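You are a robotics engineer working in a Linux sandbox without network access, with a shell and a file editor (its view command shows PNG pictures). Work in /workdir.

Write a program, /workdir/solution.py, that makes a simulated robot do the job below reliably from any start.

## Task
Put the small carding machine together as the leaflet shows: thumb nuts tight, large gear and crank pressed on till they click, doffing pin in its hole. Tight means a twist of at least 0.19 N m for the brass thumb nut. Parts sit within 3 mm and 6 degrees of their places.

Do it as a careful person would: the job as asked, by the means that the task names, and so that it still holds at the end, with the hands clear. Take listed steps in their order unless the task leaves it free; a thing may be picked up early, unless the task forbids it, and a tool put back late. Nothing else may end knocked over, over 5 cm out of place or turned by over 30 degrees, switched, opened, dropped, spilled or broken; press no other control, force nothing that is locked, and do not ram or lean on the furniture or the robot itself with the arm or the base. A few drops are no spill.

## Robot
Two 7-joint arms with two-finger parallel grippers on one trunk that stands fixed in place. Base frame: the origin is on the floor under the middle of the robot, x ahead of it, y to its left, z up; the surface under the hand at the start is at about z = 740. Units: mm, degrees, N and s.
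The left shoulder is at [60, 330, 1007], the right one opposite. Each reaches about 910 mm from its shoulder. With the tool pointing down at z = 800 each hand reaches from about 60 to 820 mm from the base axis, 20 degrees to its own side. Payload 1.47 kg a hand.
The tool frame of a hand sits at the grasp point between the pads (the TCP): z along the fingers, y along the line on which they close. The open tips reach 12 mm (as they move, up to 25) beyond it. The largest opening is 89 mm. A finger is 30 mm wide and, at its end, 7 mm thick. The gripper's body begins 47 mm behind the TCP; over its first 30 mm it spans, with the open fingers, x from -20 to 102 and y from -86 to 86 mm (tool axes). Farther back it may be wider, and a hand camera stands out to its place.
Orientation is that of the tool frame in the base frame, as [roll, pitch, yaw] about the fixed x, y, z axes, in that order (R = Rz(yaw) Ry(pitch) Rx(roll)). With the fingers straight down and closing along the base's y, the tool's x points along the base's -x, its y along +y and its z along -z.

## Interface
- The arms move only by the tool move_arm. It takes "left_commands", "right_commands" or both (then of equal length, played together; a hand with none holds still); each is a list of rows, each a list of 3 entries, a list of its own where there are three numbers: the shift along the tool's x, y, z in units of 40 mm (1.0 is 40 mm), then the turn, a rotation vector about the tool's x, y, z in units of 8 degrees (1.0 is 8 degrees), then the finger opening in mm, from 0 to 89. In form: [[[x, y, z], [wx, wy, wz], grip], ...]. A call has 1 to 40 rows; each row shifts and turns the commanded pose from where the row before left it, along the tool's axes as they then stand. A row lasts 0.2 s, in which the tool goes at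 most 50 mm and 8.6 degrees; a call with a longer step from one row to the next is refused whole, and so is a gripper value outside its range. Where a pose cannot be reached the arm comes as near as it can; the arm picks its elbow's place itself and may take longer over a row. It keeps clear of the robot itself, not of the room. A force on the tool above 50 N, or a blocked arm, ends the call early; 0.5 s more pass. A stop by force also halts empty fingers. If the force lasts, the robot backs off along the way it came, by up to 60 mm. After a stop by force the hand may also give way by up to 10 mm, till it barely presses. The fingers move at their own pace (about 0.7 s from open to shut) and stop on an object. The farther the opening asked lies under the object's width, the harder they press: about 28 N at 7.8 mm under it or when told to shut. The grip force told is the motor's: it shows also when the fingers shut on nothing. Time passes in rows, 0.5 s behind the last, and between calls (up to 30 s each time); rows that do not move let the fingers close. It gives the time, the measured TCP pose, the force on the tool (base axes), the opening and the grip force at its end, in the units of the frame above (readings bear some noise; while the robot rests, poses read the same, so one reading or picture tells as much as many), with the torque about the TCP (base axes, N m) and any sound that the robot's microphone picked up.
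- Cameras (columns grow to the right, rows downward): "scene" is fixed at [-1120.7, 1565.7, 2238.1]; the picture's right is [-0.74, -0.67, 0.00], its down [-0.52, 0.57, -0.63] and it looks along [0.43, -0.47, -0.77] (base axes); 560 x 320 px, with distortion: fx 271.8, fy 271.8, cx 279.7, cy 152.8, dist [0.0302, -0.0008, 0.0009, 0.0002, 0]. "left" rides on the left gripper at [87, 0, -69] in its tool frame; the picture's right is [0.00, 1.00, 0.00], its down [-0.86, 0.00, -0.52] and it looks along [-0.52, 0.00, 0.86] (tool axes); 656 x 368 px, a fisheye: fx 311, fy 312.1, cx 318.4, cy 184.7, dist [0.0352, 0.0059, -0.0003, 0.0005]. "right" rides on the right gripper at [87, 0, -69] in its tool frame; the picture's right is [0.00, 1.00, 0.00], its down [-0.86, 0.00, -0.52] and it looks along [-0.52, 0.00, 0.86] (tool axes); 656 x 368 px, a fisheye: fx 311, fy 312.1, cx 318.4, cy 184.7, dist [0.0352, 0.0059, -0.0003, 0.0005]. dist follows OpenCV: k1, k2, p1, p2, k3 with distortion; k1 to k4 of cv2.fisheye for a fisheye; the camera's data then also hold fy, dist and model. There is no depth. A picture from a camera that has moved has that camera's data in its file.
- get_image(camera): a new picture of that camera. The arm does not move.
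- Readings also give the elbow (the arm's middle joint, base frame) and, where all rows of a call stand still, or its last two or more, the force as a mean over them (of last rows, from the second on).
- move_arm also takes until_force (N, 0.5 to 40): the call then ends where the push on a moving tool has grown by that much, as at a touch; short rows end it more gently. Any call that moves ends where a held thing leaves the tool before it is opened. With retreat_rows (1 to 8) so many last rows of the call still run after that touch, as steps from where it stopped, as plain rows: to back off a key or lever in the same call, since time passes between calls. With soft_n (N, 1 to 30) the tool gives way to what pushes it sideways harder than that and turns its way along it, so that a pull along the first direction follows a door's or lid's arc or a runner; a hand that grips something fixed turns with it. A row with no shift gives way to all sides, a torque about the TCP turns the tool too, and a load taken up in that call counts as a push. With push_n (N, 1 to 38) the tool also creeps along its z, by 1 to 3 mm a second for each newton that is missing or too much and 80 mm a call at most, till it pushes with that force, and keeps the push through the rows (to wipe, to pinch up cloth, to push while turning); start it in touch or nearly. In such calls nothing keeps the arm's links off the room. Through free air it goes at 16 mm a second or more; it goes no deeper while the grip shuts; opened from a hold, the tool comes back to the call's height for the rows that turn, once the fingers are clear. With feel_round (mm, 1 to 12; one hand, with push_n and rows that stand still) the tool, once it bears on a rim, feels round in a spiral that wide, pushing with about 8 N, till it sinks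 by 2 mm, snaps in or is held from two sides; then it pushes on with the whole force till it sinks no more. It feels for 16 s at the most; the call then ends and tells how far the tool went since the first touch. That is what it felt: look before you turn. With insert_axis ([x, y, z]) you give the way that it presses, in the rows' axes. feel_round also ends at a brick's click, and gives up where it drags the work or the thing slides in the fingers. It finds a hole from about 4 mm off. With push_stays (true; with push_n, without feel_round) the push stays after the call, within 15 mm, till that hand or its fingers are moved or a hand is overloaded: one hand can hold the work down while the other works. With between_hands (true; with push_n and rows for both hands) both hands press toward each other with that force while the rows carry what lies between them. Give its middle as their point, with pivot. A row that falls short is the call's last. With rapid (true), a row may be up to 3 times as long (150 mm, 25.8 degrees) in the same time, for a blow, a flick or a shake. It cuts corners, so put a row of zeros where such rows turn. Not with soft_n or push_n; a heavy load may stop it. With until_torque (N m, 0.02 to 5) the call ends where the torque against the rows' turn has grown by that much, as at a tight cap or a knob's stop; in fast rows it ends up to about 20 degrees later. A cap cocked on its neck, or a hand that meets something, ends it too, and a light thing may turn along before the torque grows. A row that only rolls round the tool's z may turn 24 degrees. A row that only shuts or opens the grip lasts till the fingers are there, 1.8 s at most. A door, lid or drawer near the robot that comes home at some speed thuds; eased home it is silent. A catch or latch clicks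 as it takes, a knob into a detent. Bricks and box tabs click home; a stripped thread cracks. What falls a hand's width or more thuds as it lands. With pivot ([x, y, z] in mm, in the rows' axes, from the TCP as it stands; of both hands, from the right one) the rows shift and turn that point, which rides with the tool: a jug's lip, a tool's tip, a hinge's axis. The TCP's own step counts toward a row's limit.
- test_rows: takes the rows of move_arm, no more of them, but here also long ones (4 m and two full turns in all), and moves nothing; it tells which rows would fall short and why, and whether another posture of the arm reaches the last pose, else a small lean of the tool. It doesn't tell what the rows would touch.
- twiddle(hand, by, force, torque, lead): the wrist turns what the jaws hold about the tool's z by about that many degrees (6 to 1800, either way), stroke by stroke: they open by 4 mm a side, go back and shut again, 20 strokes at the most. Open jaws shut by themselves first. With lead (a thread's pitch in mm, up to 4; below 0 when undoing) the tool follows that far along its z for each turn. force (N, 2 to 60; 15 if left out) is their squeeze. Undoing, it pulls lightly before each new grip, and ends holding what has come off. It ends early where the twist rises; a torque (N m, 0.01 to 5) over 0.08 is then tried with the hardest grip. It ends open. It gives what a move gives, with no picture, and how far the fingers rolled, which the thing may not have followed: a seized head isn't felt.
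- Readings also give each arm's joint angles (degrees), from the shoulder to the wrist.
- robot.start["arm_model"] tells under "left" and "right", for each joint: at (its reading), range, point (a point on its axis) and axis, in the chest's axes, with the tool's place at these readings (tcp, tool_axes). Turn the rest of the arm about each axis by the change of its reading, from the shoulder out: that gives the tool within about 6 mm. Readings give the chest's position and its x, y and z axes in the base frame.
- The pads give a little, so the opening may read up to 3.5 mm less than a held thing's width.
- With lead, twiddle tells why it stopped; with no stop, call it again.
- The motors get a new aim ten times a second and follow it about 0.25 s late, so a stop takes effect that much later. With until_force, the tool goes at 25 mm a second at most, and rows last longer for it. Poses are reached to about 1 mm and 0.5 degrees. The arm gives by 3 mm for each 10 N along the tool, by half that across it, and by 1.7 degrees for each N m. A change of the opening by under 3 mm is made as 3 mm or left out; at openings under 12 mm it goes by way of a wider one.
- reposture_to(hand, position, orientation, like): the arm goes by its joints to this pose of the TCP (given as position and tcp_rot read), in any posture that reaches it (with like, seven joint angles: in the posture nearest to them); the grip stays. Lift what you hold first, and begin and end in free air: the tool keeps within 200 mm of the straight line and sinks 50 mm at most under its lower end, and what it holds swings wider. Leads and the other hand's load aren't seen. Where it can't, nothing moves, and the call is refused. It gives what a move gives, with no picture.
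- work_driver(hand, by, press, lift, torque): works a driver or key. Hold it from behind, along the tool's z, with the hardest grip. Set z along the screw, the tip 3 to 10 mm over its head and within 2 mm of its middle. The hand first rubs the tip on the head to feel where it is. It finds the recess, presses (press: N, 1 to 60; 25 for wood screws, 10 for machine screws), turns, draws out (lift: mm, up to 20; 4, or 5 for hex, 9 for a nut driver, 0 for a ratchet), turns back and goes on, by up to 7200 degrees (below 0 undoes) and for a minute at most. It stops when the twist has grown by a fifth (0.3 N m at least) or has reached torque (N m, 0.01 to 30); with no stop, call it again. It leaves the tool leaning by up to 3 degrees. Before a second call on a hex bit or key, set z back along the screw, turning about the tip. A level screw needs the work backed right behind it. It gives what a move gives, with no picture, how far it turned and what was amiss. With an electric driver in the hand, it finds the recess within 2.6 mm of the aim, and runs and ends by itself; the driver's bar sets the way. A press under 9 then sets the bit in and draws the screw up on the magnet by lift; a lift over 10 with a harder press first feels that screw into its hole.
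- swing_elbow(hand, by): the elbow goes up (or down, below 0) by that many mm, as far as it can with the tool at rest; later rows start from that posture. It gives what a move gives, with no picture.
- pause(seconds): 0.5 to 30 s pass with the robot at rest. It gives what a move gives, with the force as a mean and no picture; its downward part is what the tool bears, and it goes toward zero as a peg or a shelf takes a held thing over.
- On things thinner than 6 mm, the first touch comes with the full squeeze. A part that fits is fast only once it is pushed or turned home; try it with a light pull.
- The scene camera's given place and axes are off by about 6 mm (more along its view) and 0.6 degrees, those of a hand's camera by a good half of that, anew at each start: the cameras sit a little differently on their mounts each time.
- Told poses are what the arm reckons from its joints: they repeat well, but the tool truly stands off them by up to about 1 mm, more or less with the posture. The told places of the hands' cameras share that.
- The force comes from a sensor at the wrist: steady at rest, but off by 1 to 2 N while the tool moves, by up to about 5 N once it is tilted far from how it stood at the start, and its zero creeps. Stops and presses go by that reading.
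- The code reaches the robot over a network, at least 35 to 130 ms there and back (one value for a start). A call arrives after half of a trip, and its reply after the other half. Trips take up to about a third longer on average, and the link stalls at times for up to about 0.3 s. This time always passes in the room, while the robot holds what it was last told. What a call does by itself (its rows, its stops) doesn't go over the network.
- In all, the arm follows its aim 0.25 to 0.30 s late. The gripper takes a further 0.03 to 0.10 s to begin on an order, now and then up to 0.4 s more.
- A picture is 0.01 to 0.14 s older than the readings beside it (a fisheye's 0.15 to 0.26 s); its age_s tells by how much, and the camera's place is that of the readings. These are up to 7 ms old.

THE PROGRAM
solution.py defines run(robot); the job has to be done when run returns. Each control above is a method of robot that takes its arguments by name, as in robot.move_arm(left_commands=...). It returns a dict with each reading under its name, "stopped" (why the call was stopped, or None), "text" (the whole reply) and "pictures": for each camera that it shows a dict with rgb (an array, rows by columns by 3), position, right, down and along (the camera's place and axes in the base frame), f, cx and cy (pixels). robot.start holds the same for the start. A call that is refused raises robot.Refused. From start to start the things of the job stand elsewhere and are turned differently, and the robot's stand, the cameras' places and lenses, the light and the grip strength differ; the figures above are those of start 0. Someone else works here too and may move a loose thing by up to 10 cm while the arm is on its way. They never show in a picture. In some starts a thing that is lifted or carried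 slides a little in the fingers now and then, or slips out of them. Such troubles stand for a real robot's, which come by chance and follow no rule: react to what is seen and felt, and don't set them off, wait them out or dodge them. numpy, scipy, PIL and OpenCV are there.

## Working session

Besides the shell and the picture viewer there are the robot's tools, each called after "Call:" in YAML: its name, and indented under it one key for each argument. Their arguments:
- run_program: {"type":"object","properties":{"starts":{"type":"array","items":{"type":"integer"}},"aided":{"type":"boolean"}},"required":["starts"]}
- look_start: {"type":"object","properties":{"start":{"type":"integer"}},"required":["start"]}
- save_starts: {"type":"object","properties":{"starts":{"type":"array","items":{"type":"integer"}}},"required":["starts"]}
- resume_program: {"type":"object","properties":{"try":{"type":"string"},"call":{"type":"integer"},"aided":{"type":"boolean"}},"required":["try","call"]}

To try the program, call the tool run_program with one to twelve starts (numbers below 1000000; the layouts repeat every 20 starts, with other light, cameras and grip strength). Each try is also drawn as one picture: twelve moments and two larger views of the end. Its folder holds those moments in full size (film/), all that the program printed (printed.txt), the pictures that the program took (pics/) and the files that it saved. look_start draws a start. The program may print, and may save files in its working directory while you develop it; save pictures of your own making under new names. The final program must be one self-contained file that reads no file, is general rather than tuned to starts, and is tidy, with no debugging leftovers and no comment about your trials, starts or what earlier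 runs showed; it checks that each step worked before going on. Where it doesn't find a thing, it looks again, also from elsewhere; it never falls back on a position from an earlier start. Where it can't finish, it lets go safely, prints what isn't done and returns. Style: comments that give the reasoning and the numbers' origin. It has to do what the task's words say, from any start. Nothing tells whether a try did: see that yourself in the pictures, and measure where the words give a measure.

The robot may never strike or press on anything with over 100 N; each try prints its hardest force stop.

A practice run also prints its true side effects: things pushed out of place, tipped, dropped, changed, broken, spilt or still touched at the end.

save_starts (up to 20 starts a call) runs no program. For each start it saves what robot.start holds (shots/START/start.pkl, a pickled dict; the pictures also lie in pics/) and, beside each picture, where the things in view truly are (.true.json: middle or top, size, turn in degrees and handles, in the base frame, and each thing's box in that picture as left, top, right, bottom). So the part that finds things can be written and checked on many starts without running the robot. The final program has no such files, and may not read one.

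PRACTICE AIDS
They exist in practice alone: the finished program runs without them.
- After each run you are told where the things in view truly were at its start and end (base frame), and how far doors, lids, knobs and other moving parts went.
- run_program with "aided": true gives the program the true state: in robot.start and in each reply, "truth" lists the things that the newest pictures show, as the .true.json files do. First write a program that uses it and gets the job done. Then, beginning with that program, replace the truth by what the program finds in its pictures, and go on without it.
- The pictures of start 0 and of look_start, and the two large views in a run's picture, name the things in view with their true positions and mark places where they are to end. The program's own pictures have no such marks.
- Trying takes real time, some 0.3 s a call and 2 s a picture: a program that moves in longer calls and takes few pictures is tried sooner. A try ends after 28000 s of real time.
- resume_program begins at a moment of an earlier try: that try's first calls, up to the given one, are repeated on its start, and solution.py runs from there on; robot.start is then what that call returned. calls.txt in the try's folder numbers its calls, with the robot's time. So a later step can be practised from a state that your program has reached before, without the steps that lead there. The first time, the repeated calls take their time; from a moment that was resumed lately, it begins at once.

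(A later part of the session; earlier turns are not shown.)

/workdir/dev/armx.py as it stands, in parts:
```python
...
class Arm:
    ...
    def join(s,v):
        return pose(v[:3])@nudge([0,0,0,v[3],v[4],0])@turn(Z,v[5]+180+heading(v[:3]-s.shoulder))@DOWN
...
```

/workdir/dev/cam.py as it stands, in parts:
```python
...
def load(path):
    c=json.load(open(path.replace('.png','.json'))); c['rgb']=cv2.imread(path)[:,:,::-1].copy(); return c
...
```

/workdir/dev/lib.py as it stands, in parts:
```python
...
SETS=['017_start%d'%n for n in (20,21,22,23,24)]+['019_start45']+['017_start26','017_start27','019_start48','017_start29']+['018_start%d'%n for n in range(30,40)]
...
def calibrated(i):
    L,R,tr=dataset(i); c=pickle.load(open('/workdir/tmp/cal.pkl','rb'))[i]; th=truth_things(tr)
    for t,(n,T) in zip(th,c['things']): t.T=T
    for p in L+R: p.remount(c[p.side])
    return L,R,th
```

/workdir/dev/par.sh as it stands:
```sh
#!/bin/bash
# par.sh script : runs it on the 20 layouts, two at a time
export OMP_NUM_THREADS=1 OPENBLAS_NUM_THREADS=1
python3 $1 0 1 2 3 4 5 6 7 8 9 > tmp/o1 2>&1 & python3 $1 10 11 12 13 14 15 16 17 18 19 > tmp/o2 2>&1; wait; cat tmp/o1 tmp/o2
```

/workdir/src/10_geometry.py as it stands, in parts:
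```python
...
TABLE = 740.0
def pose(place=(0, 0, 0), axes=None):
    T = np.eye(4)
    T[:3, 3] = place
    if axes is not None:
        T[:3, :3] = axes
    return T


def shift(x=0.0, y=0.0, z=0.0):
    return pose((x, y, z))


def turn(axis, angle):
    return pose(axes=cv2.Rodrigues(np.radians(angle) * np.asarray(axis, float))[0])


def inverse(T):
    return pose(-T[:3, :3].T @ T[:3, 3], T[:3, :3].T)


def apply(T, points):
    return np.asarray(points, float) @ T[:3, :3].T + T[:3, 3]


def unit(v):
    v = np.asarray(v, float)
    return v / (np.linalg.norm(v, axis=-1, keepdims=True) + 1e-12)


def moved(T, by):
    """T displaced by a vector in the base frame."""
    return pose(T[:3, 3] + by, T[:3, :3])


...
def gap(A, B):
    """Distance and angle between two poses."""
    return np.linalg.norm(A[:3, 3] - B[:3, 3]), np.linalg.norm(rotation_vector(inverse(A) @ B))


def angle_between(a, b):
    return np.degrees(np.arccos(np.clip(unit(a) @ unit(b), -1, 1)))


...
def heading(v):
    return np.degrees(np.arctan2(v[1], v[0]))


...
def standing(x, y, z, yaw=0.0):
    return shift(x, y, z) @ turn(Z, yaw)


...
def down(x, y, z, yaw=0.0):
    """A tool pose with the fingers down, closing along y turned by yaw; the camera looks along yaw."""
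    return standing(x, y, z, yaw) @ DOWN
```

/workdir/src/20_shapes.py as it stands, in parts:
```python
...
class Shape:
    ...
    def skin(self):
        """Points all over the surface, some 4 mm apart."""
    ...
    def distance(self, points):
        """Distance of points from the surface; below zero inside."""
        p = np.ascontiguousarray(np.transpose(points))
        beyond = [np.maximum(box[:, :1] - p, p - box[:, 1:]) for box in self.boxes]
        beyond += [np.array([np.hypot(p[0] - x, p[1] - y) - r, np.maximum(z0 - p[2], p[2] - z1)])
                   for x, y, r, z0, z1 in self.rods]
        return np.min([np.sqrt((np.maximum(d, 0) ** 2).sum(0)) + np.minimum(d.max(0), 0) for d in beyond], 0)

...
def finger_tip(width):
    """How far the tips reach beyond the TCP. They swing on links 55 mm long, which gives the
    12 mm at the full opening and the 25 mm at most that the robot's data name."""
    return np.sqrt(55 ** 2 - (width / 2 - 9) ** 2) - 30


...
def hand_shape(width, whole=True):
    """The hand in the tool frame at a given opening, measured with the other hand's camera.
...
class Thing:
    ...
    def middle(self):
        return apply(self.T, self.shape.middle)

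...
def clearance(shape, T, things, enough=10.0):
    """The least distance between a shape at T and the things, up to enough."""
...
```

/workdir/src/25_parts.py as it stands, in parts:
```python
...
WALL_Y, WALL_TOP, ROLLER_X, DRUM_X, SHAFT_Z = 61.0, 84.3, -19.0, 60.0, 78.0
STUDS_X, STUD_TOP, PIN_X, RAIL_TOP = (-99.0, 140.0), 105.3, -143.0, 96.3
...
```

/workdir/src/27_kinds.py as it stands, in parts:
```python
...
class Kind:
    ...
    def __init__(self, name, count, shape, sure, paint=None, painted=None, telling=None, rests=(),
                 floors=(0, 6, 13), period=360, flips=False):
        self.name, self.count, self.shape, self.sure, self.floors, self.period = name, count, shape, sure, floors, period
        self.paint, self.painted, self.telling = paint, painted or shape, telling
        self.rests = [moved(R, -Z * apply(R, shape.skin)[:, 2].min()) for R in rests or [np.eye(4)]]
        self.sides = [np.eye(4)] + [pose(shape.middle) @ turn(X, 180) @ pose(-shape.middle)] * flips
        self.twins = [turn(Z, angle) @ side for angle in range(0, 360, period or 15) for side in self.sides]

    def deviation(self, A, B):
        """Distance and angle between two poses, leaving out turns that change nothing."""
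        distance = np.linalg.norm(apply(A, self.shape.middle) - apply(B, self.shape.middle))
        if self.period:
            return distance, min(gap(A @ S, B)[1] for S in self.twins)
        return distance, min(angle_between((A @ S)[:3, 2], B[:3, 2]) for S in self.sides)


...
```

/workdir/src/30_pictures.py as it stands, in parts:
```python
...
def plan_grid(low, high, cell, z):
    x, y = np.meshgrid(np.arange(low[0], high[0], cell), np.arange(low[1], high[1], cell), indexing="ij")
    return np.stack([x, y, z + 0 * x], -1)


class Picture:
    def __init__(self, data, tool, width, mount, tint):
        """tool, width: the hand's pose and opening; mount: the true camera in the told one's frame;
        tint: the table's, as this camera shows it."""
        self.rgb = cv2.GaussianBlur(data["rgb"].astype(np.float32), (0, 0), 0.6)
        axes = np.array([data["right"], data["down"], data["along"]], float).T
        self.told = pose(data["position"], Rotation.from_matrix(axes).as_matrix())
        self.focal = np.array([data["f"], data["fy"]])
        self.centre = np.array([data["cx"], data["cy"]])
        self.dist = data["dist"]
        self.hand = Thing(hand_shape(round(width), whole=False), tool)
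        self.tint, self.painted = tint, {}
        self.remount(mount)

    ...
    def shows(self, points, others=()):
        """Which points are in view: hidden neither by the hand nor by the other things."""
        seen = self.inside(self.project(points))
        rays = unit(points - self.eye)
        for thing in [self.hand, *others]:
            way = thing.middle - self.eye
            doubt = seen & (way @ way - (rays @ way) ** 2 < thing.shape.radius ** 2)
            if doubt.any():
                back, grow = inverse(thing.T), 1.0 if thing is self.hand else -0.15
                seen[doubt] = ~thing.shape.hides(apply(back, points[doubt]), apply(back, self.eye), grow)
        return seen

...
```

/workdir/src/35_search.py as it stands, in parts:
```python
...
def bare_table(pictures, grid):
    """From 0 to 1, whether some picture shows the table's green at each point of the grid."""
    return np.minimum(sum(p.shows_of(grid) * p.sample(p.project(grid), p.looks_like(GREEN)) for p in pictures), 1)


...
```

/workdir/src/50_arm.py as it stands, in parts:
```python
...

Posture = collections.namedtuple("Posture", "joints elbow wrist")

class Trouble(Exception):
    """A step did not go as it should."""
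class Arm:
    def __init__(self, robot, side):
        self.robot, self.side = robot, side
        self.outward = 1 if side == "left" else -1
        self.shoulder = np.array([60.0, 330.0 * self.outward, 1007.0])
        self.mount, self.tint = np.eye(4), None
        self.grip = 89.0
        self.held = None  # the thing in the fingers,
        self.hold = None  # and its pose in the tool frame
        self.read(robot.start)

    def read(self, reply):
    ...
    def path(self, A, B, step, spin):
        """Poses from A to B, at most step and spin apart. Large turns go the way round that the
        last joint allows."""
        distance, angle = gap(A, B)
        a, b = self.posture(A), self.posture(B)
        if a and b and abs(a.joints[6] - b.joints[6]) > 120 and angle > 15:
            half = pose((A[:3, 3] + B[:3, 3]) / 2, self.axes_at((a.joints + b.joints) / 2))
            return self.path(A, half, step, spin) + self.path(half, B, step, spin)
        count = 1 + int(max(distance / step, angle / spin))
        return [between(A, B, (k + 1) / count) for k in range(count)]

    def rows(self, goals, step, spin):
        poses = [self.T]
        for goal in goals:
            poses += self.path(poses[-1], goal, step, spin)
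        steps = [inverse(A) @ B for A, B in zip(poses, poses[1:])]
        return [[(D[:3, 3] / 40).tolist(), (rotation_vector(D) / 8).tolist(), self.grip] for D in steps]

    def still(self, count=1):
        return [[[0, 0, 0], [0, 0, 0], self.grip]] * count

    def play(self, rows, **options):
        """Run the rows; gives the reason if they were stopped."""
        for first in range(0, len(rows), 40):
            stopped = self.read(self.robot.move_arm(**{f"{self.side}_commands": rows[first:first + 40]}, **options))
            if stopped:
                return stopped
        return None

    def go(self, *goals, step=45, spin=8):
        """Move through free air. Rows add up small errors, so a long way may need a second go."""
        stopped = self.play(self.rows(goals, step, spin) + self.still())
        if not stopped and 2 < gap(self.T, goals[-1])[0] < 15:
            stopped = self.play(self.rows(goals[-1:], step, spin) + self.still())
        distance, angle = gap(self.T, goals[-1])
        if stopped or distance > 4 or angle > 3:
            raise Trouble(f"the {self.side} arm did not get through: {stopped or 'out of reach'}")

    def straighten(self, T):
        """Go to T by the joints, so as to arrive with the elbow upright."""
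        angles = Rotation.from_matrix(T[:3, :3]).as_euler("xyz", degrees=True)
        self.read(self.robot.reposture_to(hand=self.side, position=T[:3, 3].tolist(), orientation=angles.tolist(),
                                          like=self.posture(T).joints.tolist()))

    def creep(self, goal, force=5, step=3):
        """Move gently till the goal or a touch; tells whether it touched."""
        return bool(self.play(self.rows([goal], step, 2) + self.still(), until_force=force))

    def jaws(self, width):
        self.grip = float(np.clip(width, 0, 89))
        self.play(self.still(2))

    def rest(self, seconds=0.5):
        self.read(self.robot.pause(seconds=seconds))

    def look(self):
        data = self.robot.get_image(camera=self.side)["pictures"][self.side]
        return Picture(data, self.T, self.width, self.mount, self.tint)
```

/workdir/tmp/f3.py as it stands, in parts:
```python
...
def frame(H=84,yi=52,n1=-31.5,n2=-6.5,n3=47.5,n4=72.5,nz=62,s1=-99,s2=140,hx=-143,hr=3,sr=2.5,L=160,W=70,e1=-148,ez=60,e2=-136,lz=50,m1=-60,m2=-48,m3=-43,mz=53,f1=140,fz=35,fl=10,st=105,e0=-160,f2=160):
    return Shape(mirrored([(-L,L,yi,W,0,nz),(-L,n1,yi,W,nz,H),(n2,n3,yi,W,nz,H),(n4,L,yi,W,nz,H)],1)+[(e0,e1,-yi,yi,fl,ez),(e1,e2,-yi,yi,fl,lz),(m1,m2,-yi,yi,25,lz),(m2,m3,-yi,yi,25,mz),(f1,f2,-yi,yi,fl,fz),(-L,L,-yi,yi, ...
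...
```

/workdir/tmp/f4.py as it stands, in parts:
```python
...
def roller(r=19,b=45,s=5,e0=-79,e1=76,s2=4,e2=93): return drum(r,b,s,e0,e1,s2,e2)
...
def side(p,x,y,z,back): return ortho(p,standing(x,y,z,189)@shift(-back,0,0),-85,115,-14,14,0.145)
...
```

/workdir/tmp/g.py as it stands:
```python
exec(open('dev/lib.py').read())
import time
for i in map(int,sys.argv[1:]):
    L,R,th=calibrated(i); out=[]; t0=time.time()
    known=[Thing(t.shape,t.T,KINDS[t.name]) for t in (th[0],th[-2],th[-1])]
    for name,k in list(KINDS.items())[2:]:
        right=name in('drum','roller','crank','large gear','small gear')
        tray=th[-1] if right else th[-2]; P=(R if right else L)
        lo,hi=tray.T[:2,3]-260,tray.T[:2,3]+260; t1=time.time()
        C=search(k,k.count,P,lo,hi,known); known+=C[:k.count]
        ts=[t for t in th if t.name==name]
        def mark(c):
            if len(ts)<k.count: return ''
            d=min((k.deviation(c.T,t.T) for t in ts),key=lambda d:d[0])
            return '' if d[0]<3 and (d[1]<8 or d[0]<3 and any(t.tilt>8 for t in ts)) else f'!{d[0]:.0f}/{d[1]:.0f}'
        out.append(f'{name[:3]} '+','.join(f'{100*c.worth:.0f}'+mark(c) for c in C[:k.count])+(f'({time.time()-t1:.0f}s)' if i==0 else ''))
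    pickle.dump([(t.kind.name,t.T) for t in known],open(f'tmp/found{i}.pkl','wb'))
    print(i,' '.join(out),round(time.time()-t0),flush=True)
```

View /workdir/tmp/a.png

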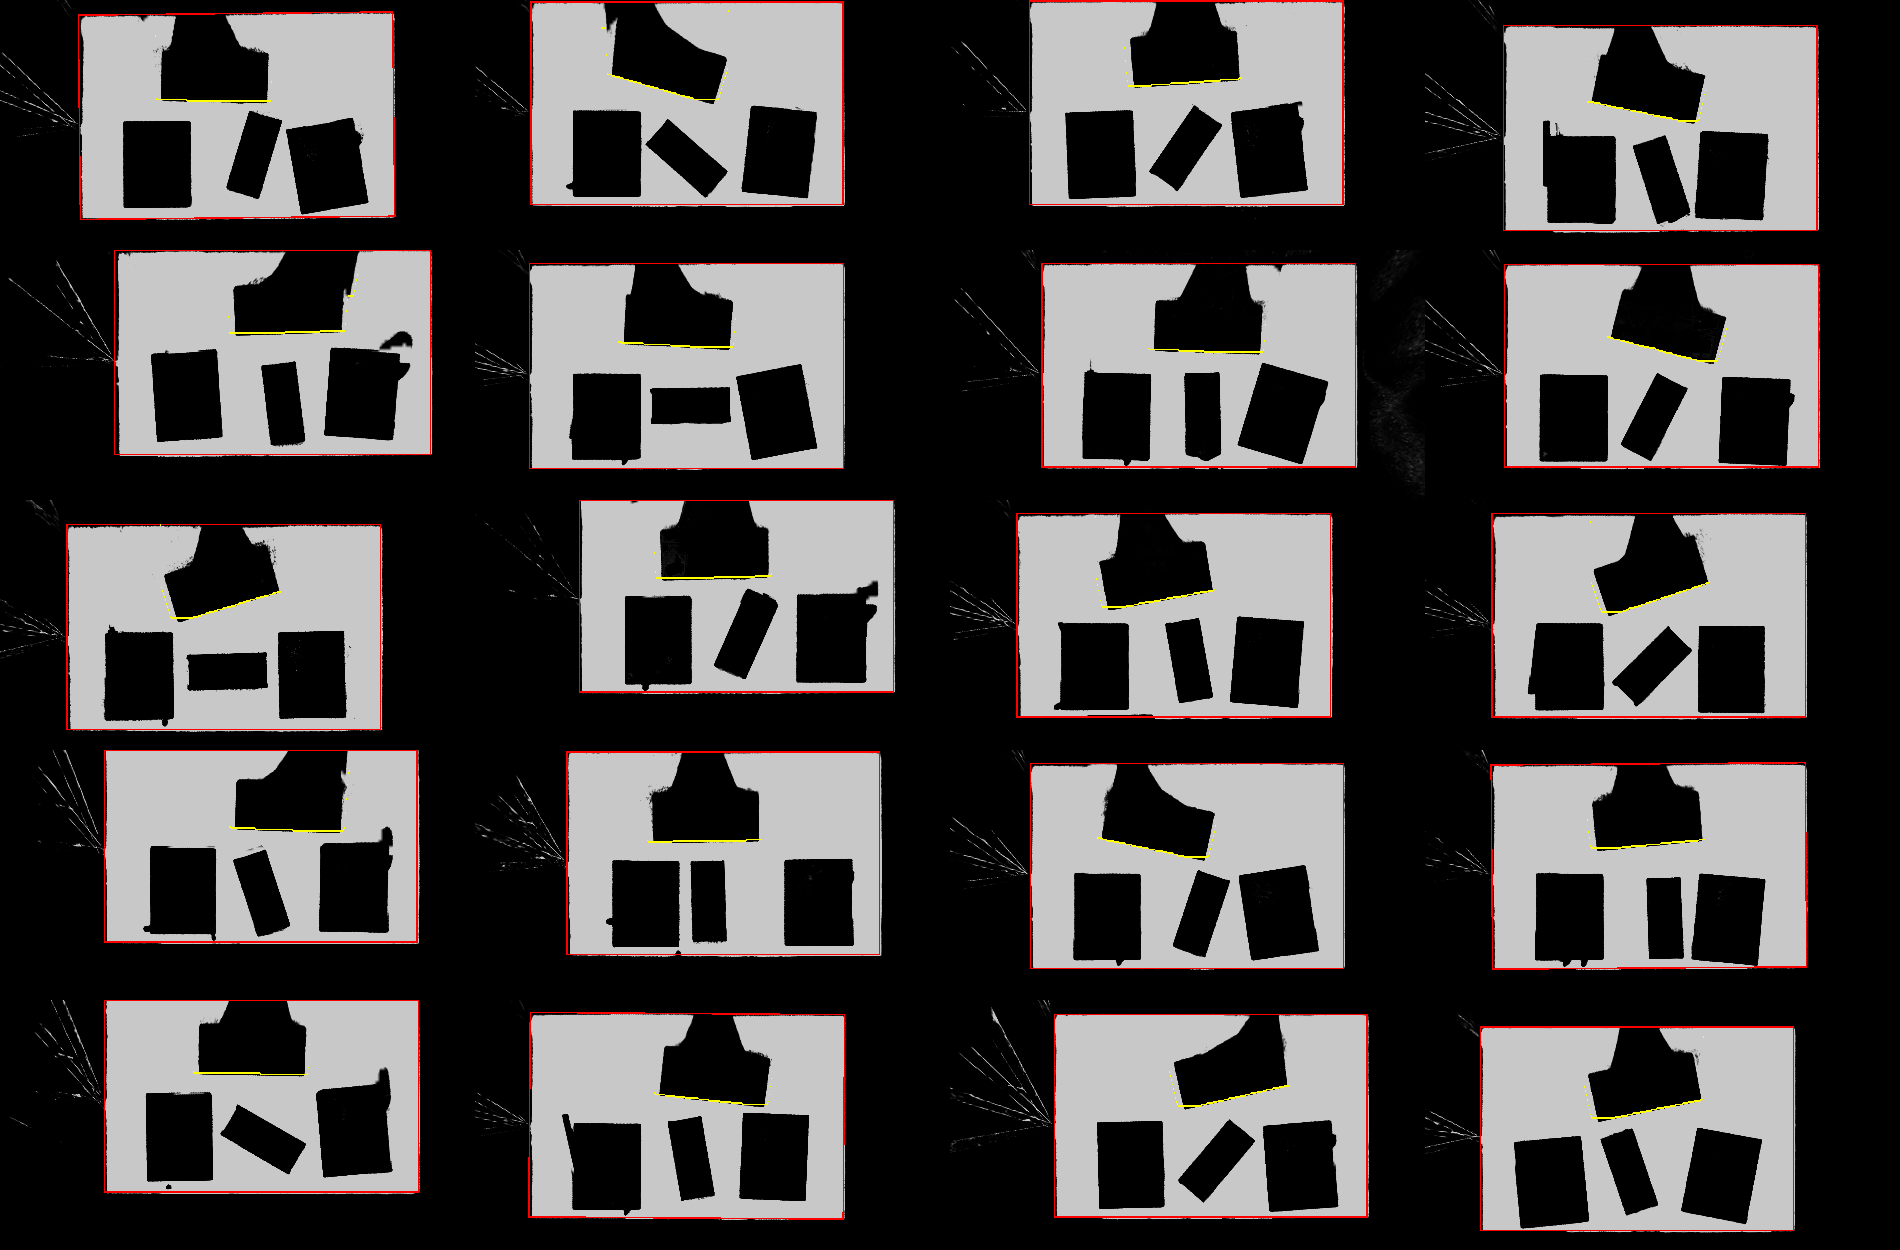

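```bash
cd /workdir
cat > src/40_room.py <<'E'
# ----------------------------------------------------------------------------
# The room: the table, the walls or shelves beside it, and the leaflet at its back.
# ----------------------------------------------------------------------------

class Room:
    LEAFLET_LEAN, LEAFLET_TOP = 0.4, TABLE + 285  # to be safe: it leans back by 0.58 and is 265 high

    def __init__(self, pictures, things):
        grid = plan_grid((150, -950), (1150, 950), 5, TABLE)
        bare = cv2.morphologyEx(np.uint8(bare_table(pictures, grid) > 0.5), cv2.MORPH_OPEN, np.ones((4, 4)))
        _, labels, stats, _ = cv2.connectedComponentsWithStats(bare)
        bare = (bare > 0) & (stats[labels, cv2.CC_STAT_AREA] > 600)
        self.low, self.high = grid[bare].min(0)[:2], grid[bare].max(0)[:2]

        # The leaflet is the largest patch that is neither bare nor near the trays or the frame.
        points = grid.reshape(-1, 3)
        unknown = ~bare.ravel() & (self.inset(points) > 10)
        for thing in things:
            unknown &= thing.shape.distance(apply(inverse(thing.T), points)) > 15
        unknown = cv2.morphologyEx(np.uint8(unknown).reshape(bare.shape), cv2.MORPH_OPEN, np.ones((9, 9)))
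        count, labels, stats, _ = cv2.connectedComponentsWithStats(unknown)
        leaflet = labels == 1 + np.argmax(stats[1:, cv2.CC_STAT_AREA]) if count > 1 else unknown > 0
        # Its foot, as an x for each y, widened by 20 mm to either side.
        self.ys = grid[0, :, 1]
        self.foot = cv2.erode(np.float32(np.where(leaflet, grid[..., 0], 2000).min(0)), np.ones((9, 1))).ravel()

    def inset(self, points):
        """How far within the table's edges points lie."""
        return np.minimum(points[..., :2] - self.low, self.high - points[..., :2]).min(-1)

    def before_leaflet(self, points):
        foot = np.interp(points[..., 1], self.ys, self.foot) + self.LEAFLET_LEAN * (points[..., 2] - TABLE)
        return np.maximum(foot - points[..., 0], points[..., 2] - self.LEAFLET_TOP)

    def space(self, points):
        """How far points keep from the leaflet and from the walls, which may stand right at the table's sides."""
        y = points[..., 1]
        return np.minimum(np.minimum(y - self.low[1], self.high[1] - y), self.before_leaflet(points))
E
cat > src/45_grasps.py <<'E'
# ----------------------------------------------------------------------------
# How the parts can be held, and where they go.
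# ----------------------------------------------------------------------------

# T: the tool in the part's frame; width: the part's between the pads; cost: how much worse it is
# than the best one; final: whether the part can be built in when held so.
Grasp = collections.namedtuple("Grasp", "T width cost final")


def grasps(point, across, toward, width, depth, final=(), spins=(0, 180), slides=(0, -9, 9), cost=0, pitches=None):
    """Grasps of a point, with the pads closing across and the fingers pointing toward, their tips so
    deep beyond it. They may be spun about the fingers' direction, pitched about the closing line and
    slid along the pads' width. final lists the pitches fit for building in, the best first."""
    start = pose(point, np.array([np.cross(across, toward), across, toward]).T)
    best = final[0] if final else 0
    return [Grasp(start @ turn(Z, spin) @ turn(Y, pitch) @ shift(slide, 0, depth - finger_tip(width)), width,
                  cost + min(abs(pitch - best), 60) / 15 + abs(slide) / 5, pitch in final)
            for spin in spins for pitch in pitches or {*final, *range(-180, 180, 15)} for slide in slides]


def by_the_shaft(at, rolls, final):
    return [grasp for roll in rolls for grasp in grasps(
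        (0, 0, at), apply(turn(Z, roll), X), apply(turn(Z, roll), -Y), 7.6, 8, final, slides=[0],
        cost=abs(abs(roll) - abs(rolls[0])) / 10, pitches=[0])]


ROUND = range(0, 360, 15)
UPRIGHT_OR_LYING = (0, -15, 15, -45, 45, -60, 60)  # posts and pin can't be stood on the table to be gripped anew
HUB_PITCHES = (-10, -15, -20)  # keep the wrist off the table while a gear goes on sideways
GRASPS = {
    "block": grasps((0, 0, 15), Y, -Z, 24.8, 5, [0]) + grasps((0, 0, 13), X, -Z, 31.8, 4, cost=1)
    + grasps((0, 0, 11), Z, Y, 22, 4, cost=1),
    "pan": grasps((-47.6, 0, 24), X, -Z, 2.8, 10, [0]),
    # The drum is wider than the hand opens. Its weight would twist its shaft between upright pads;
    # with the hand rolled, it bears on their faces instead.
    "drum": by_the_shaft(92, (50, -50, 45, -45, 55, -55, 40, -40), [0]),
    # Next to the drum there is no room for fingers round the roller.
    "roller": by_the_shaft(91, (15, -15, 0, 30, -30), [0]) + grasps((0, 0, 0), X, -Y, 42.9, 8, pitches=[0]),
    "rail": [grasp for x in (-27, 27) for grasp in grasps((x, 0, 9), Y, -Z, 17.6, 3, [0], slides=[0])]
    + [grasp for x in (-118, -90, -60, 0, 60, 90, 118) for across, toward, width in ((Y, -Z, 17.6), (Z, Y, 12))
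       for grasp in grasps((x, 0, 6), across, toward, width, 2, slides=[0], cost=abs(x) / 40, pitches=[0, 180])],
    "nut": grasps((0, 0, 12.3), Y, -Z, 26, 4.3, [0], ROUND),
    "small gear": grasps((0, 0, 14.5), Y, -Z, 21.2, 3.1, HUB_PITCHES, ROUND, [0])
    + grasps((0, 0, 5), Y, -Z, 37, 2.5, spins=range(0, 360, 30), cost=2),
    "large gear": grasps((0, 0, 20), Y, -Z, 25.4, 8, HUB_PITCHES, ROUND, [0]),
    "crank": grasps((0, 0, 9), Y, -Z, 23.6, 5, HUB_PITCHES, [0], [0])
    + grasps((52, 0, 42), Y, -Z, 16, 4, spins=range(0, 360, 30), cost=1),
    "post": grasps((0, 0, 52), Y, -Z, 13.8, 6, UPRIGHT_OR_LYING, ROUND),
    "brush": grasps((0, 0, 19.5), X, -Z, 22, 5.5, [0], slides=(0, -15, 15)) + grasps((0, 0, 19.5), Z, X, 24, 5, cost=2),
    "pin": grasps((0, 0, 98), Y, -Z, 16.5, 7, UPRIGHT_OR_LYING, ROUND)}
FRAME_GRASPS = grasps((-51.5, 0, 40), X, -Z, 17, 11, slides=[0], pitches=[0])

# T: the part's place in the frame; way: the direction it comes from; lead: how far out it may first
# touch; stop: how far out it is let go; push: the force that takes it home, if it is felt in.
Seat = collections.namedtuple("Seat", "name T lead stop push way", defaults=(0, 0, Z))
SIDES = (-WALL_Y, WALL_Y)
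ALONG_SHAFT = turn(X, 90)
HANGING = ALONG_SHAFT @ turn(Z, -90)
# In the leaflet's order.
SEATS = [
    *[Seat("block", shift(x, y, 62.2), 22, push=10) for x in (DRUM_X, ROLLER_X) for y in SIDES],
    Seat("pan", shift(-97, 0, 50.2), 35),
    Seat("drum", shift(DRUM_X, 0, SHAFT_Z) @ ALONG_SHAFT, 60),
    Seat("roller", shift(ROLLER_X, 0, SHAFT_Z) @ ALONG_SHAFT, 30),
    # The roller is in the inner finger's way, so a rail slides the last bit down its studs by itself.
    *[Seat("rail", shift(20.5, y, WALL_TOP), 21, stop=11) for y in SIDES],
    # The thread takes a nut 3 mm down its stud.
    *[Seat("nut", shift(x, y, RAIL_TOP), 9, stop=5.8) for x, y in zip(STUDS_X * 2, SIDES + SIDES[::-1])],
    Seat("small gear", shift(DRUM_X, -75, SHAFT_Z) @ HANGING, 33, push=12, way=-Y),
    Seat("large gear", shift(ROLLER_X, -75, SHAFT_Z) @ HANGING, 18, push=20, way=-Y),
    Seat("crank", shift(DRUM_X, -93, SHAFT_Z) @ HANGING, 15, push=20, way=-Y),
    *[Seat("post", shift(DRUM_X, y, RAIL_TOP - 10.5), 10.5, push=8) for y in SIDES],
    Seat("brush", shift(DRUM_X, 0, 132.8), 10),
    Seat("pin", shift(PIN_X, WALL_Y, 28), 56, push=6)]
E
python3 - <<'E'
s=open('src/27_kinds.py').read()
s=s.replace('''        self.twins = [turn(Z, angle) @ side for angle in range(0, 360, period or 15) for side in self.sides]
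''','''        # What lies on its round side is carried without rolling it over.
        step = period or (15 if self.rests[0][2, 2] > 0.5 else 360)
        self.twins = [turn(Z, angle) @ side for angle in range(0, 360, step) for side in self.sides]
''')
open('src/27_kinds.py','w').write(s)
s=open('src/30_pictures.py').read()
s=s.replace('''        self.hand = Thing(hand_shape(round(width), whole=False), tool)
''','''        self.blinds = [Thing(hand_shape(round(width), whole=False), tool)]  # the hand, and then what it carries
''')
s=s.replace("for thing in [self.hand, *others]:","for thing in [*self.blinds, *others]:").replace("1.0 if thing is self.hand else -0.15","1.0 if thing in self.blinds else -0.15")
open('src/30_pictures.py','w').write(s)
E
grep -n "h.*STOP\|snap" runs/015*/log.txt | cut -c1-420 | head -8; grep -n "twidd" runs/016*/log.txt | cut -c1-420; sed -n 1,200p runs/014*/log.txt | grep -n -A12 "seat clear" | head -30 | cut -c1-250
```

```text
22:  #209 t407 r move_ right_c=40 until_f=3 [513.9,-100.7,821.1] [179.5,-79.5,91.7] F [-1.1,-0.3,0.6] M [-0.08,0.02,-0.23] w 21.4 28.2 q7 -152 el [271,-416,1199] STOP 8 (right hand): touch
24:  #210 t417 r move_ right_c=3 push_n=12 feel_ro=3 insert_=[0.1822054932972536,-0.0020798445281503116,0.983258273526871] [515.8,-66.7,823.4] [179.6,-78.9,91.5] F [-1.1,-1.1,0.0] M [0.01,0.02,-0.24] w 21.4 28.0 q7 -152 el [276,-404,1198] the right tool went since the first touch: [1.3,34.0,2.8] STOP 3 (right hand): it sank and bears again,or is held from two sides; the commanded pose is now the measured one
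56:  #234 t454 r move_ right_c=25 until_f=3 [435.5,-89.1,821.4] [-179.8,-80.2,91.3] F [-0.9,-0.6,-0.2] M [-0.13,0.02,-0.25] w 25.7 27.9 q7 -162 el [245,-387,1233] STOP 8 (right hand): touch
58:  #235 t461 r move_ right_c=3 push_n=36 feel_ro=3 insert_=[0.17018324055296752,0.0029591355182823588,0.9854079907083536] [437.8,-62.2,823.8] [-174.6,-79.0,86.4] F [-1.1,-1.5,-0.6] M [0.06,0.04,-0.19] w 25.7 27.9 q7 -160 el [247,-376,1234] the right tool went since the first touch: [1.5,26.8,2.1] heard: snap STOP 3 (right hand): it sank and bears again,or is held from two sides; the commanded pose is now the measur
66:  #294 t636 l twidd by=1800 lead=1.0 torque=0.25 [596.9,2.2,871.0] [179.6,-0.7,142.6] F [-0.3,0.1,0.6] M [0.0,-0.05,0.0] w 39.8 0.1 q7 -154 el [343,339,1098] fingers rolled: 1090.0 strokes: 7
67:  #295 t695 l twidd by=1800 lead=1.0 torque=0.25 [597.0,2.3,868.9] [179.0,-0.6,142.1] F [-0.6,-0.1,1.1] M [0.02,-0.09,0.0] w 39.8 0.1 q7 -155 el [343,339,1098] fingers rolled: 900.0 strokes: 6
68:  #296 t726 l twidd by=1800 lead=1.0 torque=0.25 [597.0,2.1,868.2] [-179.5,1.1,-52.2] F [-0.6,0.3,0.3] M [-0.01,-0.09,0.0] w 40.2 0.1 q7 7 el [328,326,1136] fingers rolled: 184.0 strokes: 4 stopped: the twist at the wrist rose to the torque asked for
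69:seat clear 3.95
70-  #201 t390 l move_ left_co=10 [512.4,-16.4,937.8] [179.9,-0.2,-28.7] F [-0.5,-0.3,-0.2] M [0.07,-0.08,0.01] w 14.0 27.6 q7 31 el [261,326,1226]
71-  #202 image left P13
72-inhand p0 [-0.71,0.33,0.01] [0.27,0.28,0.0] sd [0.47,0.1,0.46,0.2,0.41,0.01] agree 0.54
73-  #203 t392 l move_ left_co=5 [512.7,-16.3,913.3] [179.4,0.2,-28.7] F [-0.5,0.2,-0.4] M [-0.04,-0.1,0.0] w 14.0 27.5 q7 32 el [269,328,1219]
74-  #204 image left P14
75-  #205 t395 l move_ left_co=11 until_f=4 [512.6,-16.3,896.3] [179.6,0.1,-28.8] F [-0.3,0.1,1.0] M [0.02,-0.06,0.0] w 14.0 28.3 q7 33 el [273,329,1215] STOP 11 (left hand): touch
76-at [-0.09,-0.26,-0.16]
77-  #206 t396 l move_ left_co=2 [512.6,-16.4,896.6] [179.6,0.1,-28.8] F [-0.3,-0.5,1.1] M [0.0,-0.05,0.0] w 21.4 0.1 q7 33 el [273,329,1215]
78-  #207 t398 l move_ left_co=5 [512.6,-15.8,946.6] [179.6,0.1,-28.7] F [-0.3,0.3,0.1] M [-0.05,-0.06,-0.01] w 21.4 0.0 q7 31 el [262,328,1225]
79-  #208 image left P15
80-refit p0 <[509.9,-13.7,825.1] hx31.3 z[0.042,-0.035,0.999]> moved [-2.77,2.45,-0.56] [2.03,2.45,0.0] sd [0.83,0.46,1.47,0.78,1.42,3.0] agree 0.65
81-rel <[-1.3,3.4,-0.7] hx0.0 z[0.018,-0.051,0.999]>
--
92:seat clear 4.87
93-  #216 t411 l move_ left_co=8 [509.6,105.8,937.7] [179.8,0.2,-28.7] F [-1.0,0.0,-0.1] M [0.0,-0.15,-0.01] w 14.0 27.4 q7 19 el [202,388,1262]
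94-  #217 image left P17
95-inhand p1 [-0.61,0.12,0.04] [0.02,0.66,0.0] sd [0.44,0.1,0.47,0.2,0.42,0.01] agree 0.56
96-  #218 t413 l move_ left_co=4 [510.5,106.6,914.3] [179.8,1.3,-28.7] F [-0.7,0.3,0.0] M [-0.04,-0.11,0.0] w 14.0 28.1 q7 20 el [214,389,1255]
97-  #219 image left P18
98-  #220 t416 l move_ left_co=11 until_f=4 [509.7,106.0,897.3] [179.8,0.8,-28.7] F [-0.2,0.3,0.7] M [-0.03,-0.06,0.01] w 14.0 27.5 q7 21 el [219,390,1252] STOP 11 (left hand): touch
99-at [-0.2,0.02,-0.02]
100-  #221 t417 l move_ left_co=2 [509.7,106.0,897.3] [179.8,0.8,-28.7] F [-0.4,0.3,0.7] M [-0.03,-0.06,0.0] w 21.4 0.2 q7 21 el [219,390,1252]
101-  #222 t419 l move_ left_co=5 [510.6,105.5,947.6] [179.8,0.8,-28.7] F [-0.5,-0.1,0.2] M [0.03,-0.07,0.0] w 21.4 0.0 q7 19 el [203,388,1262]
102-  #223 image left P19
103-refit p1 <[505.5,108.5,825.2] hx1.4 z[0.068,-0.042,0.997]> moved [-4.21,2.43,-0.57] [2.39,4.15,0.01] sd [0.77,0.42,1.4,0.73,1.34,3.0] agree 0.73
104-rel <[-4.4,2.6,-0.6] hx0.1 z[0.067,-0.043,0.997]>
--
115:seat clear 10.0
116-  #231 t434 l move_ left_co=17 [512.2,45.6,952.7] [-179.9,0.0,-88.8] F [-0.8,0.4,0.0] M [-0.05,-0.11,0.0] w 21.8 27.6 q7 -29 el [255,385,1225]
```

```bash
cd /workdir && python3 - <<'E'
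s=open('src/45_grasps.py').read()
s=s.replace('grasps((0, 0, 9), Y, -Z, 23.6, 5, HUB_PITCHES','grasps((0, 0, 10), Y, -Z, 23.6, 4.5, HUB_PITCHES')
s=s.replace('Seat = collections.namedtuple("Seat", "name T lead stop push way", defaults=(0, 0, Z))','Seat = collections.namedtuple("Seat", "name T lead stop push way", defaults=(0, 0, Z))')
open('src/45_grasps.py','w').write(s)
s=open('src/50_arm.py').read()
s=s.replace('''        count = 1 + int(max(distance / step, angle / spin))
''','''        count = 1 + int(max(distance / step, angle / spin, (A[2, 3] - B[2, 3]) / SINK_STEP))
''')
s=s.replace('''Posture = collections''','''SINK_STEP = 15  # mm a row downward: a stop comes 0.25 s late, and the arm is as stiff as 3 N/mm

Posture = collections''')
s=s.replace('''        for goal in goals:
            poses += self.path(poses[-1], goal, step, spin)
''','''        for goal in goals:
            poses += self.path(poses[-1], goal, step, spin) + [goal]  # the row of rest keeps corners sharp
''')
a=s.index('    def go(')
s=s[:a]+'''    def go(self, *goals, step=45, spin=8):
        """Move through free air. Rows add up small errors, so a long way may need a second go."""
        stopped = self.play(self.rows(goals, step, spin))
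        if not stopped and 2 < gap(self.T, goals[-1])[0] < 15:
            stopped = self.play(self.rows(goals[-1:], step, spin))
        distance, angle = gap(self.T, goals[-1])
        if stopped or distance > 4 or angle > 3:
            raise Trouble(f"the {self.side} arm did not get through: {stopped or 'out of reach'}")

    def straighten(self, T):
        """Go to T by the joints, so as to arrive with the elbow upright."""
        angles = Rotation.from_matrix(T[:3, :3]).as_euler("xyz", degrees=True)
        self.read(self.robot.reposture_to(hand=self.side, position=T[:3, 3].tolist(), orientation=angles.tolist(),
                                          like=self.posture(T).joints.tolist()))

    def raise_elbow(self):
        """The arm lets its elbow drift sideways, toward the wall too; the third joint shows it."""
        if abs(self.joints[2]) > 30:
            self.read(self.robot.swing_elbow(hand=self.side, by=150))

    def creep(self, goal, force=4, step=3):
        """Move gently till the goal or a touch; tells whether it touched."""
        return bool(self.play(self.rows([goal], step, 2), until_force=force))

    def jaws(self, width):
        self.grip = float(np.clip(width, 0, 89))
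        self.play(self.still(2))

    def rest(self, seconds=0.5):
        self.read(self.robot.pause(seconds=seconds))

    def look(self):
        data = self.robot.get_image(camera=self.side)["pictures"][self.side]
        return Picture(data, self.T, self.width, self.mount, self.tint)

    def easy_yaw(self, point):
        """The yaw of a hand that points down at this point with its last joint in the middle."""
        return heading(self.shoulder - point)
'''
s=s.replace('''        self.hold = None  # and its pose in the tool frame
''','''        self.hold = None  # its pose in the tool frame,
        self.grasp = None  # and how it was taken
''').replace("# the thing in the fingers,","# the thing in the fingers,")
open('src/50_arm.py','w').write(s)
E
cat > src/60_bench.py <<'E'
# ----------------------------------------------------------------------------
# The bench: what stands where, and planning round it. Costs are in points; one
# point is about as bad as tilting a grasp by 15 degrees.
# ----------------------------------------------------------------------------

NEVER = np.inf
STANDOFF = 45  # from here a grasp is approached with the force watched
HOVER = 25  # a part is looked at this far before it can touch its seat
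TRAVEL_ROOM = 12
STEEPEST = 62  # degrees of the tool from upright; beyond, the hand meets the table
JOINT_LIMITS = np.array([165, 108, 180, 172, 165, 165, 166])  # some 10 degrees inside the arm's ranges
JOINT_EASE = np.array([120, 80, 180, 150, 80, 125, 100])  # beyond these the arm starts to swing its elbow

Move = collections.namedtuple("Move", "arm grasp opening goal")


def cheapest(options, further):
    """Of (cost, option) pairs, the option that is cheapest with its further cost added, and that total."""
    best, least = None, NEVER
    for cost, option in sorted(options, key=lambda pair: pair[0]):
        if cost >= least:
            break
        cost += further(option)
        if cost < least:
            best, least = option, cost
    return best, least


def tilt_of(T):
    return angle_between(T[:3, 2], -Z)


def tightness(room):
    return NEVER if room < 0.5 else 0.7 * max(0, 5 - room)


def release_width(grasp):
    """Clear of the part, and not under the 12 mm that the jaws can go to directly."""
    return max(grasp.width + 6, 12)


class Bench:
    def __init__(self, arms):
        self.arms, self.things, self.frame, self.room = arms, [], None, None
        self.failed = []  # (arm, tool pose) of grasps that came to nothing

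    def others(self, *left_out):
        return [thing for thing in self.things if thing not in left_out]

    def loose(self, name):
        return [thing for thing in self.things if thing.kind.name == name and thing.seat is None]

    def move_frame(self, T):
        self.frame.T = T
        for thing in self.things:
            if thing.seat is not None:
                thing.T = T @ thing.seat

    def strain(self, arm, T):
        """The cost of the arm's posture. Wrist and elbow are about 60 and 100 mm thick to the side."""
        posture = arm.posture(T)
        if (posture is None or (np.abs(posture.joints) > JOINT_LIMITS).any() or posture.joints[5] < 10
                or self.room.space(posture.wrist) < 70 or posture.elbow[1] < self.room.low[1] + 110):
            return NEVER
        stretch = max(0, np.linalg.norm(posture.wrist - arm.shoulder) - 600)
        return (np.maximum(np.abs(posture.joints) - JOINT_EASE, 0).sum() + stretch) / 20

    def space(self, shape, T, obstacles, enough):
        corners = apply(T, shape.corners if len(shape.boxes) else shape.skin[::7])
        return min(clearance(shape, T, obstacles, enough), corners[:, 2].min() - TABLE, self.room.space(corners).min() - 8)

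    def hand_room(self, arm, T, opening, obstacles, enough=5):
        hands = [Thing(hand_shape(89), other.T) for other in self.arms if other is not arm]
        return self.space(hand_shape(round(opening)), T, obstacles + hands, enough)

    def travel_room(self, arm, T):
        """The room for the hand, with what it holds, at T."""
        obstacles = self.others(arm.held)
        room = min(self.hand_room(arm, T, width, obstacles, TRAVEL_ROOM)
                   for width in {round(arm.width), round(arm.width if arm.held else arm.grip)})
        return min(room, self.space(arm.held.shape, T @ arm.hold, obstacles, TRAVEL_ROOM)) if arm.held else room

    def route(self, arm, goal):
        """Waypoints to the goal: straight if there is room, else over the top, and no higher than
        needed, as what slips should not fall far."""
        def raised(T, z):
            inward = unit((arm.shoulder - T[:3, 3]) * (1, 1, 0))
            poses = [moved(T, Z * (z - T[2, 3]) + back * inward) for back in (0, 30, 60, 100, -40)]
            return next((P for P in poses if self.strain(arm, P) < NEVER), poses[0])

        needed = min(self.travel_room(arm, arm.T), self.travel_room(arm, goal)) - 1
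        level = max(arm.T[2, 3], goal[2, 3])
        for via in [[]] + [[raised(arm.T, z), raised(goal, z)] for z in level + np.array([0, 30, 60, 100, 150, 210, 280])]:
            poses = [T for A, B in zip([arm.T, *via], [*via, goal]) for T in arm.path(A, B, 15, 8)]
            if all(arm.posture(T) for T in poses[1:]) and all(self.travel_room(arm, T) >= needed for T in poses):
                return [*via, goal]
        raise Trouble(f"no way for the {arm.side} arm")

    def viewpoint(self, arm, point, yaw, height):
        """A pose with the tool about so high over a point and the camera looking at it along yaw."""
        inward = unit((arm.shoulder - point) * (1, 1, 0))
        options = [(up / 40 + abs(back) / 30 + abs(turned) / 12, down(*point + back * inward + Z * (height + up), yaw + turned))
                   for up in (0, 30, 60, 100, 150) for back in (0, 40, 80, 130, 200, -40, -80) for turned in (0, -20, 20, -45, 45)]
        T, _ = cheapest(options, lambda T: self.strain(arm, T) + (self.travel_room(arm, T) < TRAVEL_ROOM and NEVER))
        if T is None:
            raise Trouble(f"the {arm.side} arm finds no place to look from")
        return T

    def plan(self, thing, goals, arms, way, lead, final):
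        """The cheapest move that takes a thing to one of the goals, which it nears by lead from the
        direction way; and its cost."""
        obstacles = [other for other in self.things if other is not thing and other.kind.name != "ghost"]
        strains, puts = {}, {}

        def remembered(memory, arm, T, compute):
            key = arm, (T.round(2) + 0).tobytes()
            if key not in memory:
                memory[key] = compute()
            return memory[key]

        def put_strain(arm, T):
            return remembered(strains, arm, T, lambda: NEVER if tilt_of(T) > STEEPEST and not final else max(
                self.strain(arm, T), self.strain(arm, moved(T, way * (lead + HOVER)))))

        def put_cost(move):
            T = move.goal @ move.grasp.T
            return remembered(puts, move.arm, T, lambda: tightness(min(
                self.hand_room(move.arm, P, release_width(move.grasp), obstacles)
                for P in (T, moved(T, way * lead / 2), T @ shift(0, 0, -20)))))

        @functools.cache
        def pick_cost(arm, index, opening):
            T = thing.T @ grasp_list[index].T
            return tightness(min(self.hand_room(arm, T @ shift(0, 0, -back), opening, obstacles + [thing])
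                                 for back in (0, STANDOFF / 2, STANDOFF)))

        grasp_list, options = GRASPS[thing.kind.name], []
        for (index, grasp), arm in itertools.product(enumerate(grasp_list), arms):
            T = thing.T @ grasp.T
            if grasp.final < final or tilt_of(T) > STEEPEST:
                continue
            cost = grasp.cost + tilt_of(T) / 30 + max(self.strain(arm, T), self.strain(arm, T @ shift(0, 0, -STANDOFF)))
            cost += 4 * sum(who is arm and np.less(gap(T, P), (8, 20)).all() for who, P in self.failed)
            if cost < NEVER:
                options += [(cost + (12 - slack) / 6 + put_strain(arm, goal @ grasp.T),
                             (index, Move(arm, grasp, grasp.width + slack, goal))) for goal in goals for slack in (12, 6)]

        def further(option):
            index, move = option
            cost = pick_cost(move.arm, index, move.opening)
            return cost + put_cost(move) if cost < NEVER else NEVER

        best, cost = cheapest(options, further)
        return best and best[1], cost

    def plan_direct(self, thing, seat, arms):
        """The move that takes a thing to its seat in one grasp, and its cost."""
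        F = self.frame.T
        goals = [F @ pose(seat.way * seat.stop) @ seat.T @ twin for twin in thing.kind.twins]
        return self.plan(thing, goals, arms, F[:3, :3] @ seat.way, seat.lead - seat.stop, True)

    def plan_regrasp(self, thing, seat, arms):
        """A move that lays a thing on a free spot, from where it can be taken to its seat; or, if it
        is upside down, at least on its side."""
        kind, builders = thing.kind, [arm for arm in self.arms if self.reaches(arm, apply(self.frame.T, seat.T[:3, 3]), 715)]
        spots = self.free_spots(thing, builders)
        upside_down = angle_between(thing.T[2, :3], kind.rests[0][2, :3]) > 100
        for rest in [kind.rests[0]] + [R for R in kind.rests[1:] if upside_down and abs(R[2, 2]) < 0.1]:
            centred = moved(rest, -apply(rest, kind.shape.middle) * (1, 1, 0))
            goals = [standing(*spot, yaw) @ centred for spot in spots for yaw in range(0, 360, 30)]
            goals = [T for T in goals if clearance(kind.shape, T, self.others(thing), 15) >= 15
                     and self.room.inset(apply(T, kind.shape.corners)).min() > 25]
            for _ in range(5):
                move, _ = self.plan(thing, goals, arms, Z, 10, False)
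                if move is None:
                    break
                if rest is not kind.rests[0] or self.plan_direct(Thing(kind.shape, move.goal, kind), seat, builders)[0]:
                    return move
                goals = [T for T in goals if not np.less(kind.deviation(T, move.goal), (10, 40)).all()]
        return None

    @staticmethod
    def reaches(arm, point, limit=670):
        return 230 < np.linalg.norm((point - arm.shoulder)[:2]) < limit

    def distances(self, above, obstacles):
        """A function that tells how far points lie, in plan, from whatever stands higher than above."""
        cell, low = 2.5, self.room.low - 300
        free = np.ones(np.int32((self.room.high + 300 - low) / cell), np.uint8)

        def cells(points):
            index = np.clip(np.int32((points[..., :2] - low) / cell), 0, np.array(free.shape) - 1)
            return index[..., 0], index[..., 1]

        for thing in obstacles:
            points = apply(thing.T, thing.shape.skin)
            free[cells(points[points[:, 2] > TABLE + above])] = 0
        away = cv2.distanceTransform(free, cv2.DIST_L2, 5) * cell
        return lambda points: away[cells(points)]

    def free_spots(self, thing, arms):
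        """A few points of the table with room for a hand, near the thing and in reach of one of these arms."""
        grid = plan_grid(self.room.low, (760, self.room.high[1]), 20, TABLE).reshape(-1, 3)
        room = np.minimum.reduce([self.distances(0, self.others(thing))(grid), self.room.inset(grid) - 15,
                                  self.room.space(grid) - 70])
        spots = []
        for point in sorted(grid[room > 42], key=lambda point: np.linalg.norm(point - thing.middle)):
            if (len(spots) < 8 and any(self.reaches(arm, point) for arm in arms)
                    and all(np.linalg.norm(point - spot) > 70 for spot in spots)):
                spots.append(point)
        return spots
E
sed -i 's/        obstacles = \[other for other in self.things if other is not thing and other.kind.name != "ghost"\]/        obstacles = self.others(thing)/' src/60_bench.py
cat > tmp/p.py <<'E'
exec(open('dev/lib.py').read())
import time,types
def bench(i,place=True):
    L,R,th=calibrated(i); n=5 if SETS[i]>'018' else 4
    st=pickle.load(open(f'shots/{i}/start.pkl','rb')); rb=types.SimpleNamespace(start=st)
    arms=[Arm(rb,'left'),Arm(rb,'right')]
    for a in arms: a.T=down(270,390*a.outward,1120,180)
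    b=Bench(arms); b.things=[Thing(KINDS[k].shape,T,KINDS[k]) for k,T in pickle.load(open(f'tmp/found{i}.pkl','rb'))]; b.frame=b.things[0]
    b.room=Room(L[:n]+R[:n],b.things[:3])
    if place: b.frame.T=standing(b.room.low[0]+175,min(20,b.things[1].T[1,3]-130-45-70-20),740,5)
    return b
if __name__=='__main__' and len(sys.argv)>1:
  for i in map(int,sys.argv[1:]):
    b=bench(i); out=[]; t0=time.time()
    for seat in SEATS:
        plans=[(b.plan_direct(t,seat,b.arms),t) for t in b.loose(seat.name)]
        (m,c),t=min(plans,key=lambda p:p[0][1])
        if m: out.append(f'{seat.name[:2]}{m.arm.side[0]}{c:.0f}')
        else:
            t1=time.time(); m=b.plan_regrasp(t,seat,b.arms)
            out.append(f'{seat.name[:2].upper()}[t{angle_between(t.T[2,:3],t.kind.rests[0][2,:3]):.0f}'+(f' {m.arm.side[0]} {tilt_of(t.T@m.grasp.T):.0f}>{tilt_of(m.goal@m.grasp.T):.0f} {m.goal[0,3]:.0f},{m.goal[1,3]:.0f}' if m else ' NONE')+f' {time.time()-t1:.0f}s]')
        t.seat=seat.T; b.move_frame(b.frame.T)
    print(i,' '.join(out),round(time.time()-t0),flush=True)
E
timeout 570 dev/par.sh tmp/p.py
```

```text
(no output)
```

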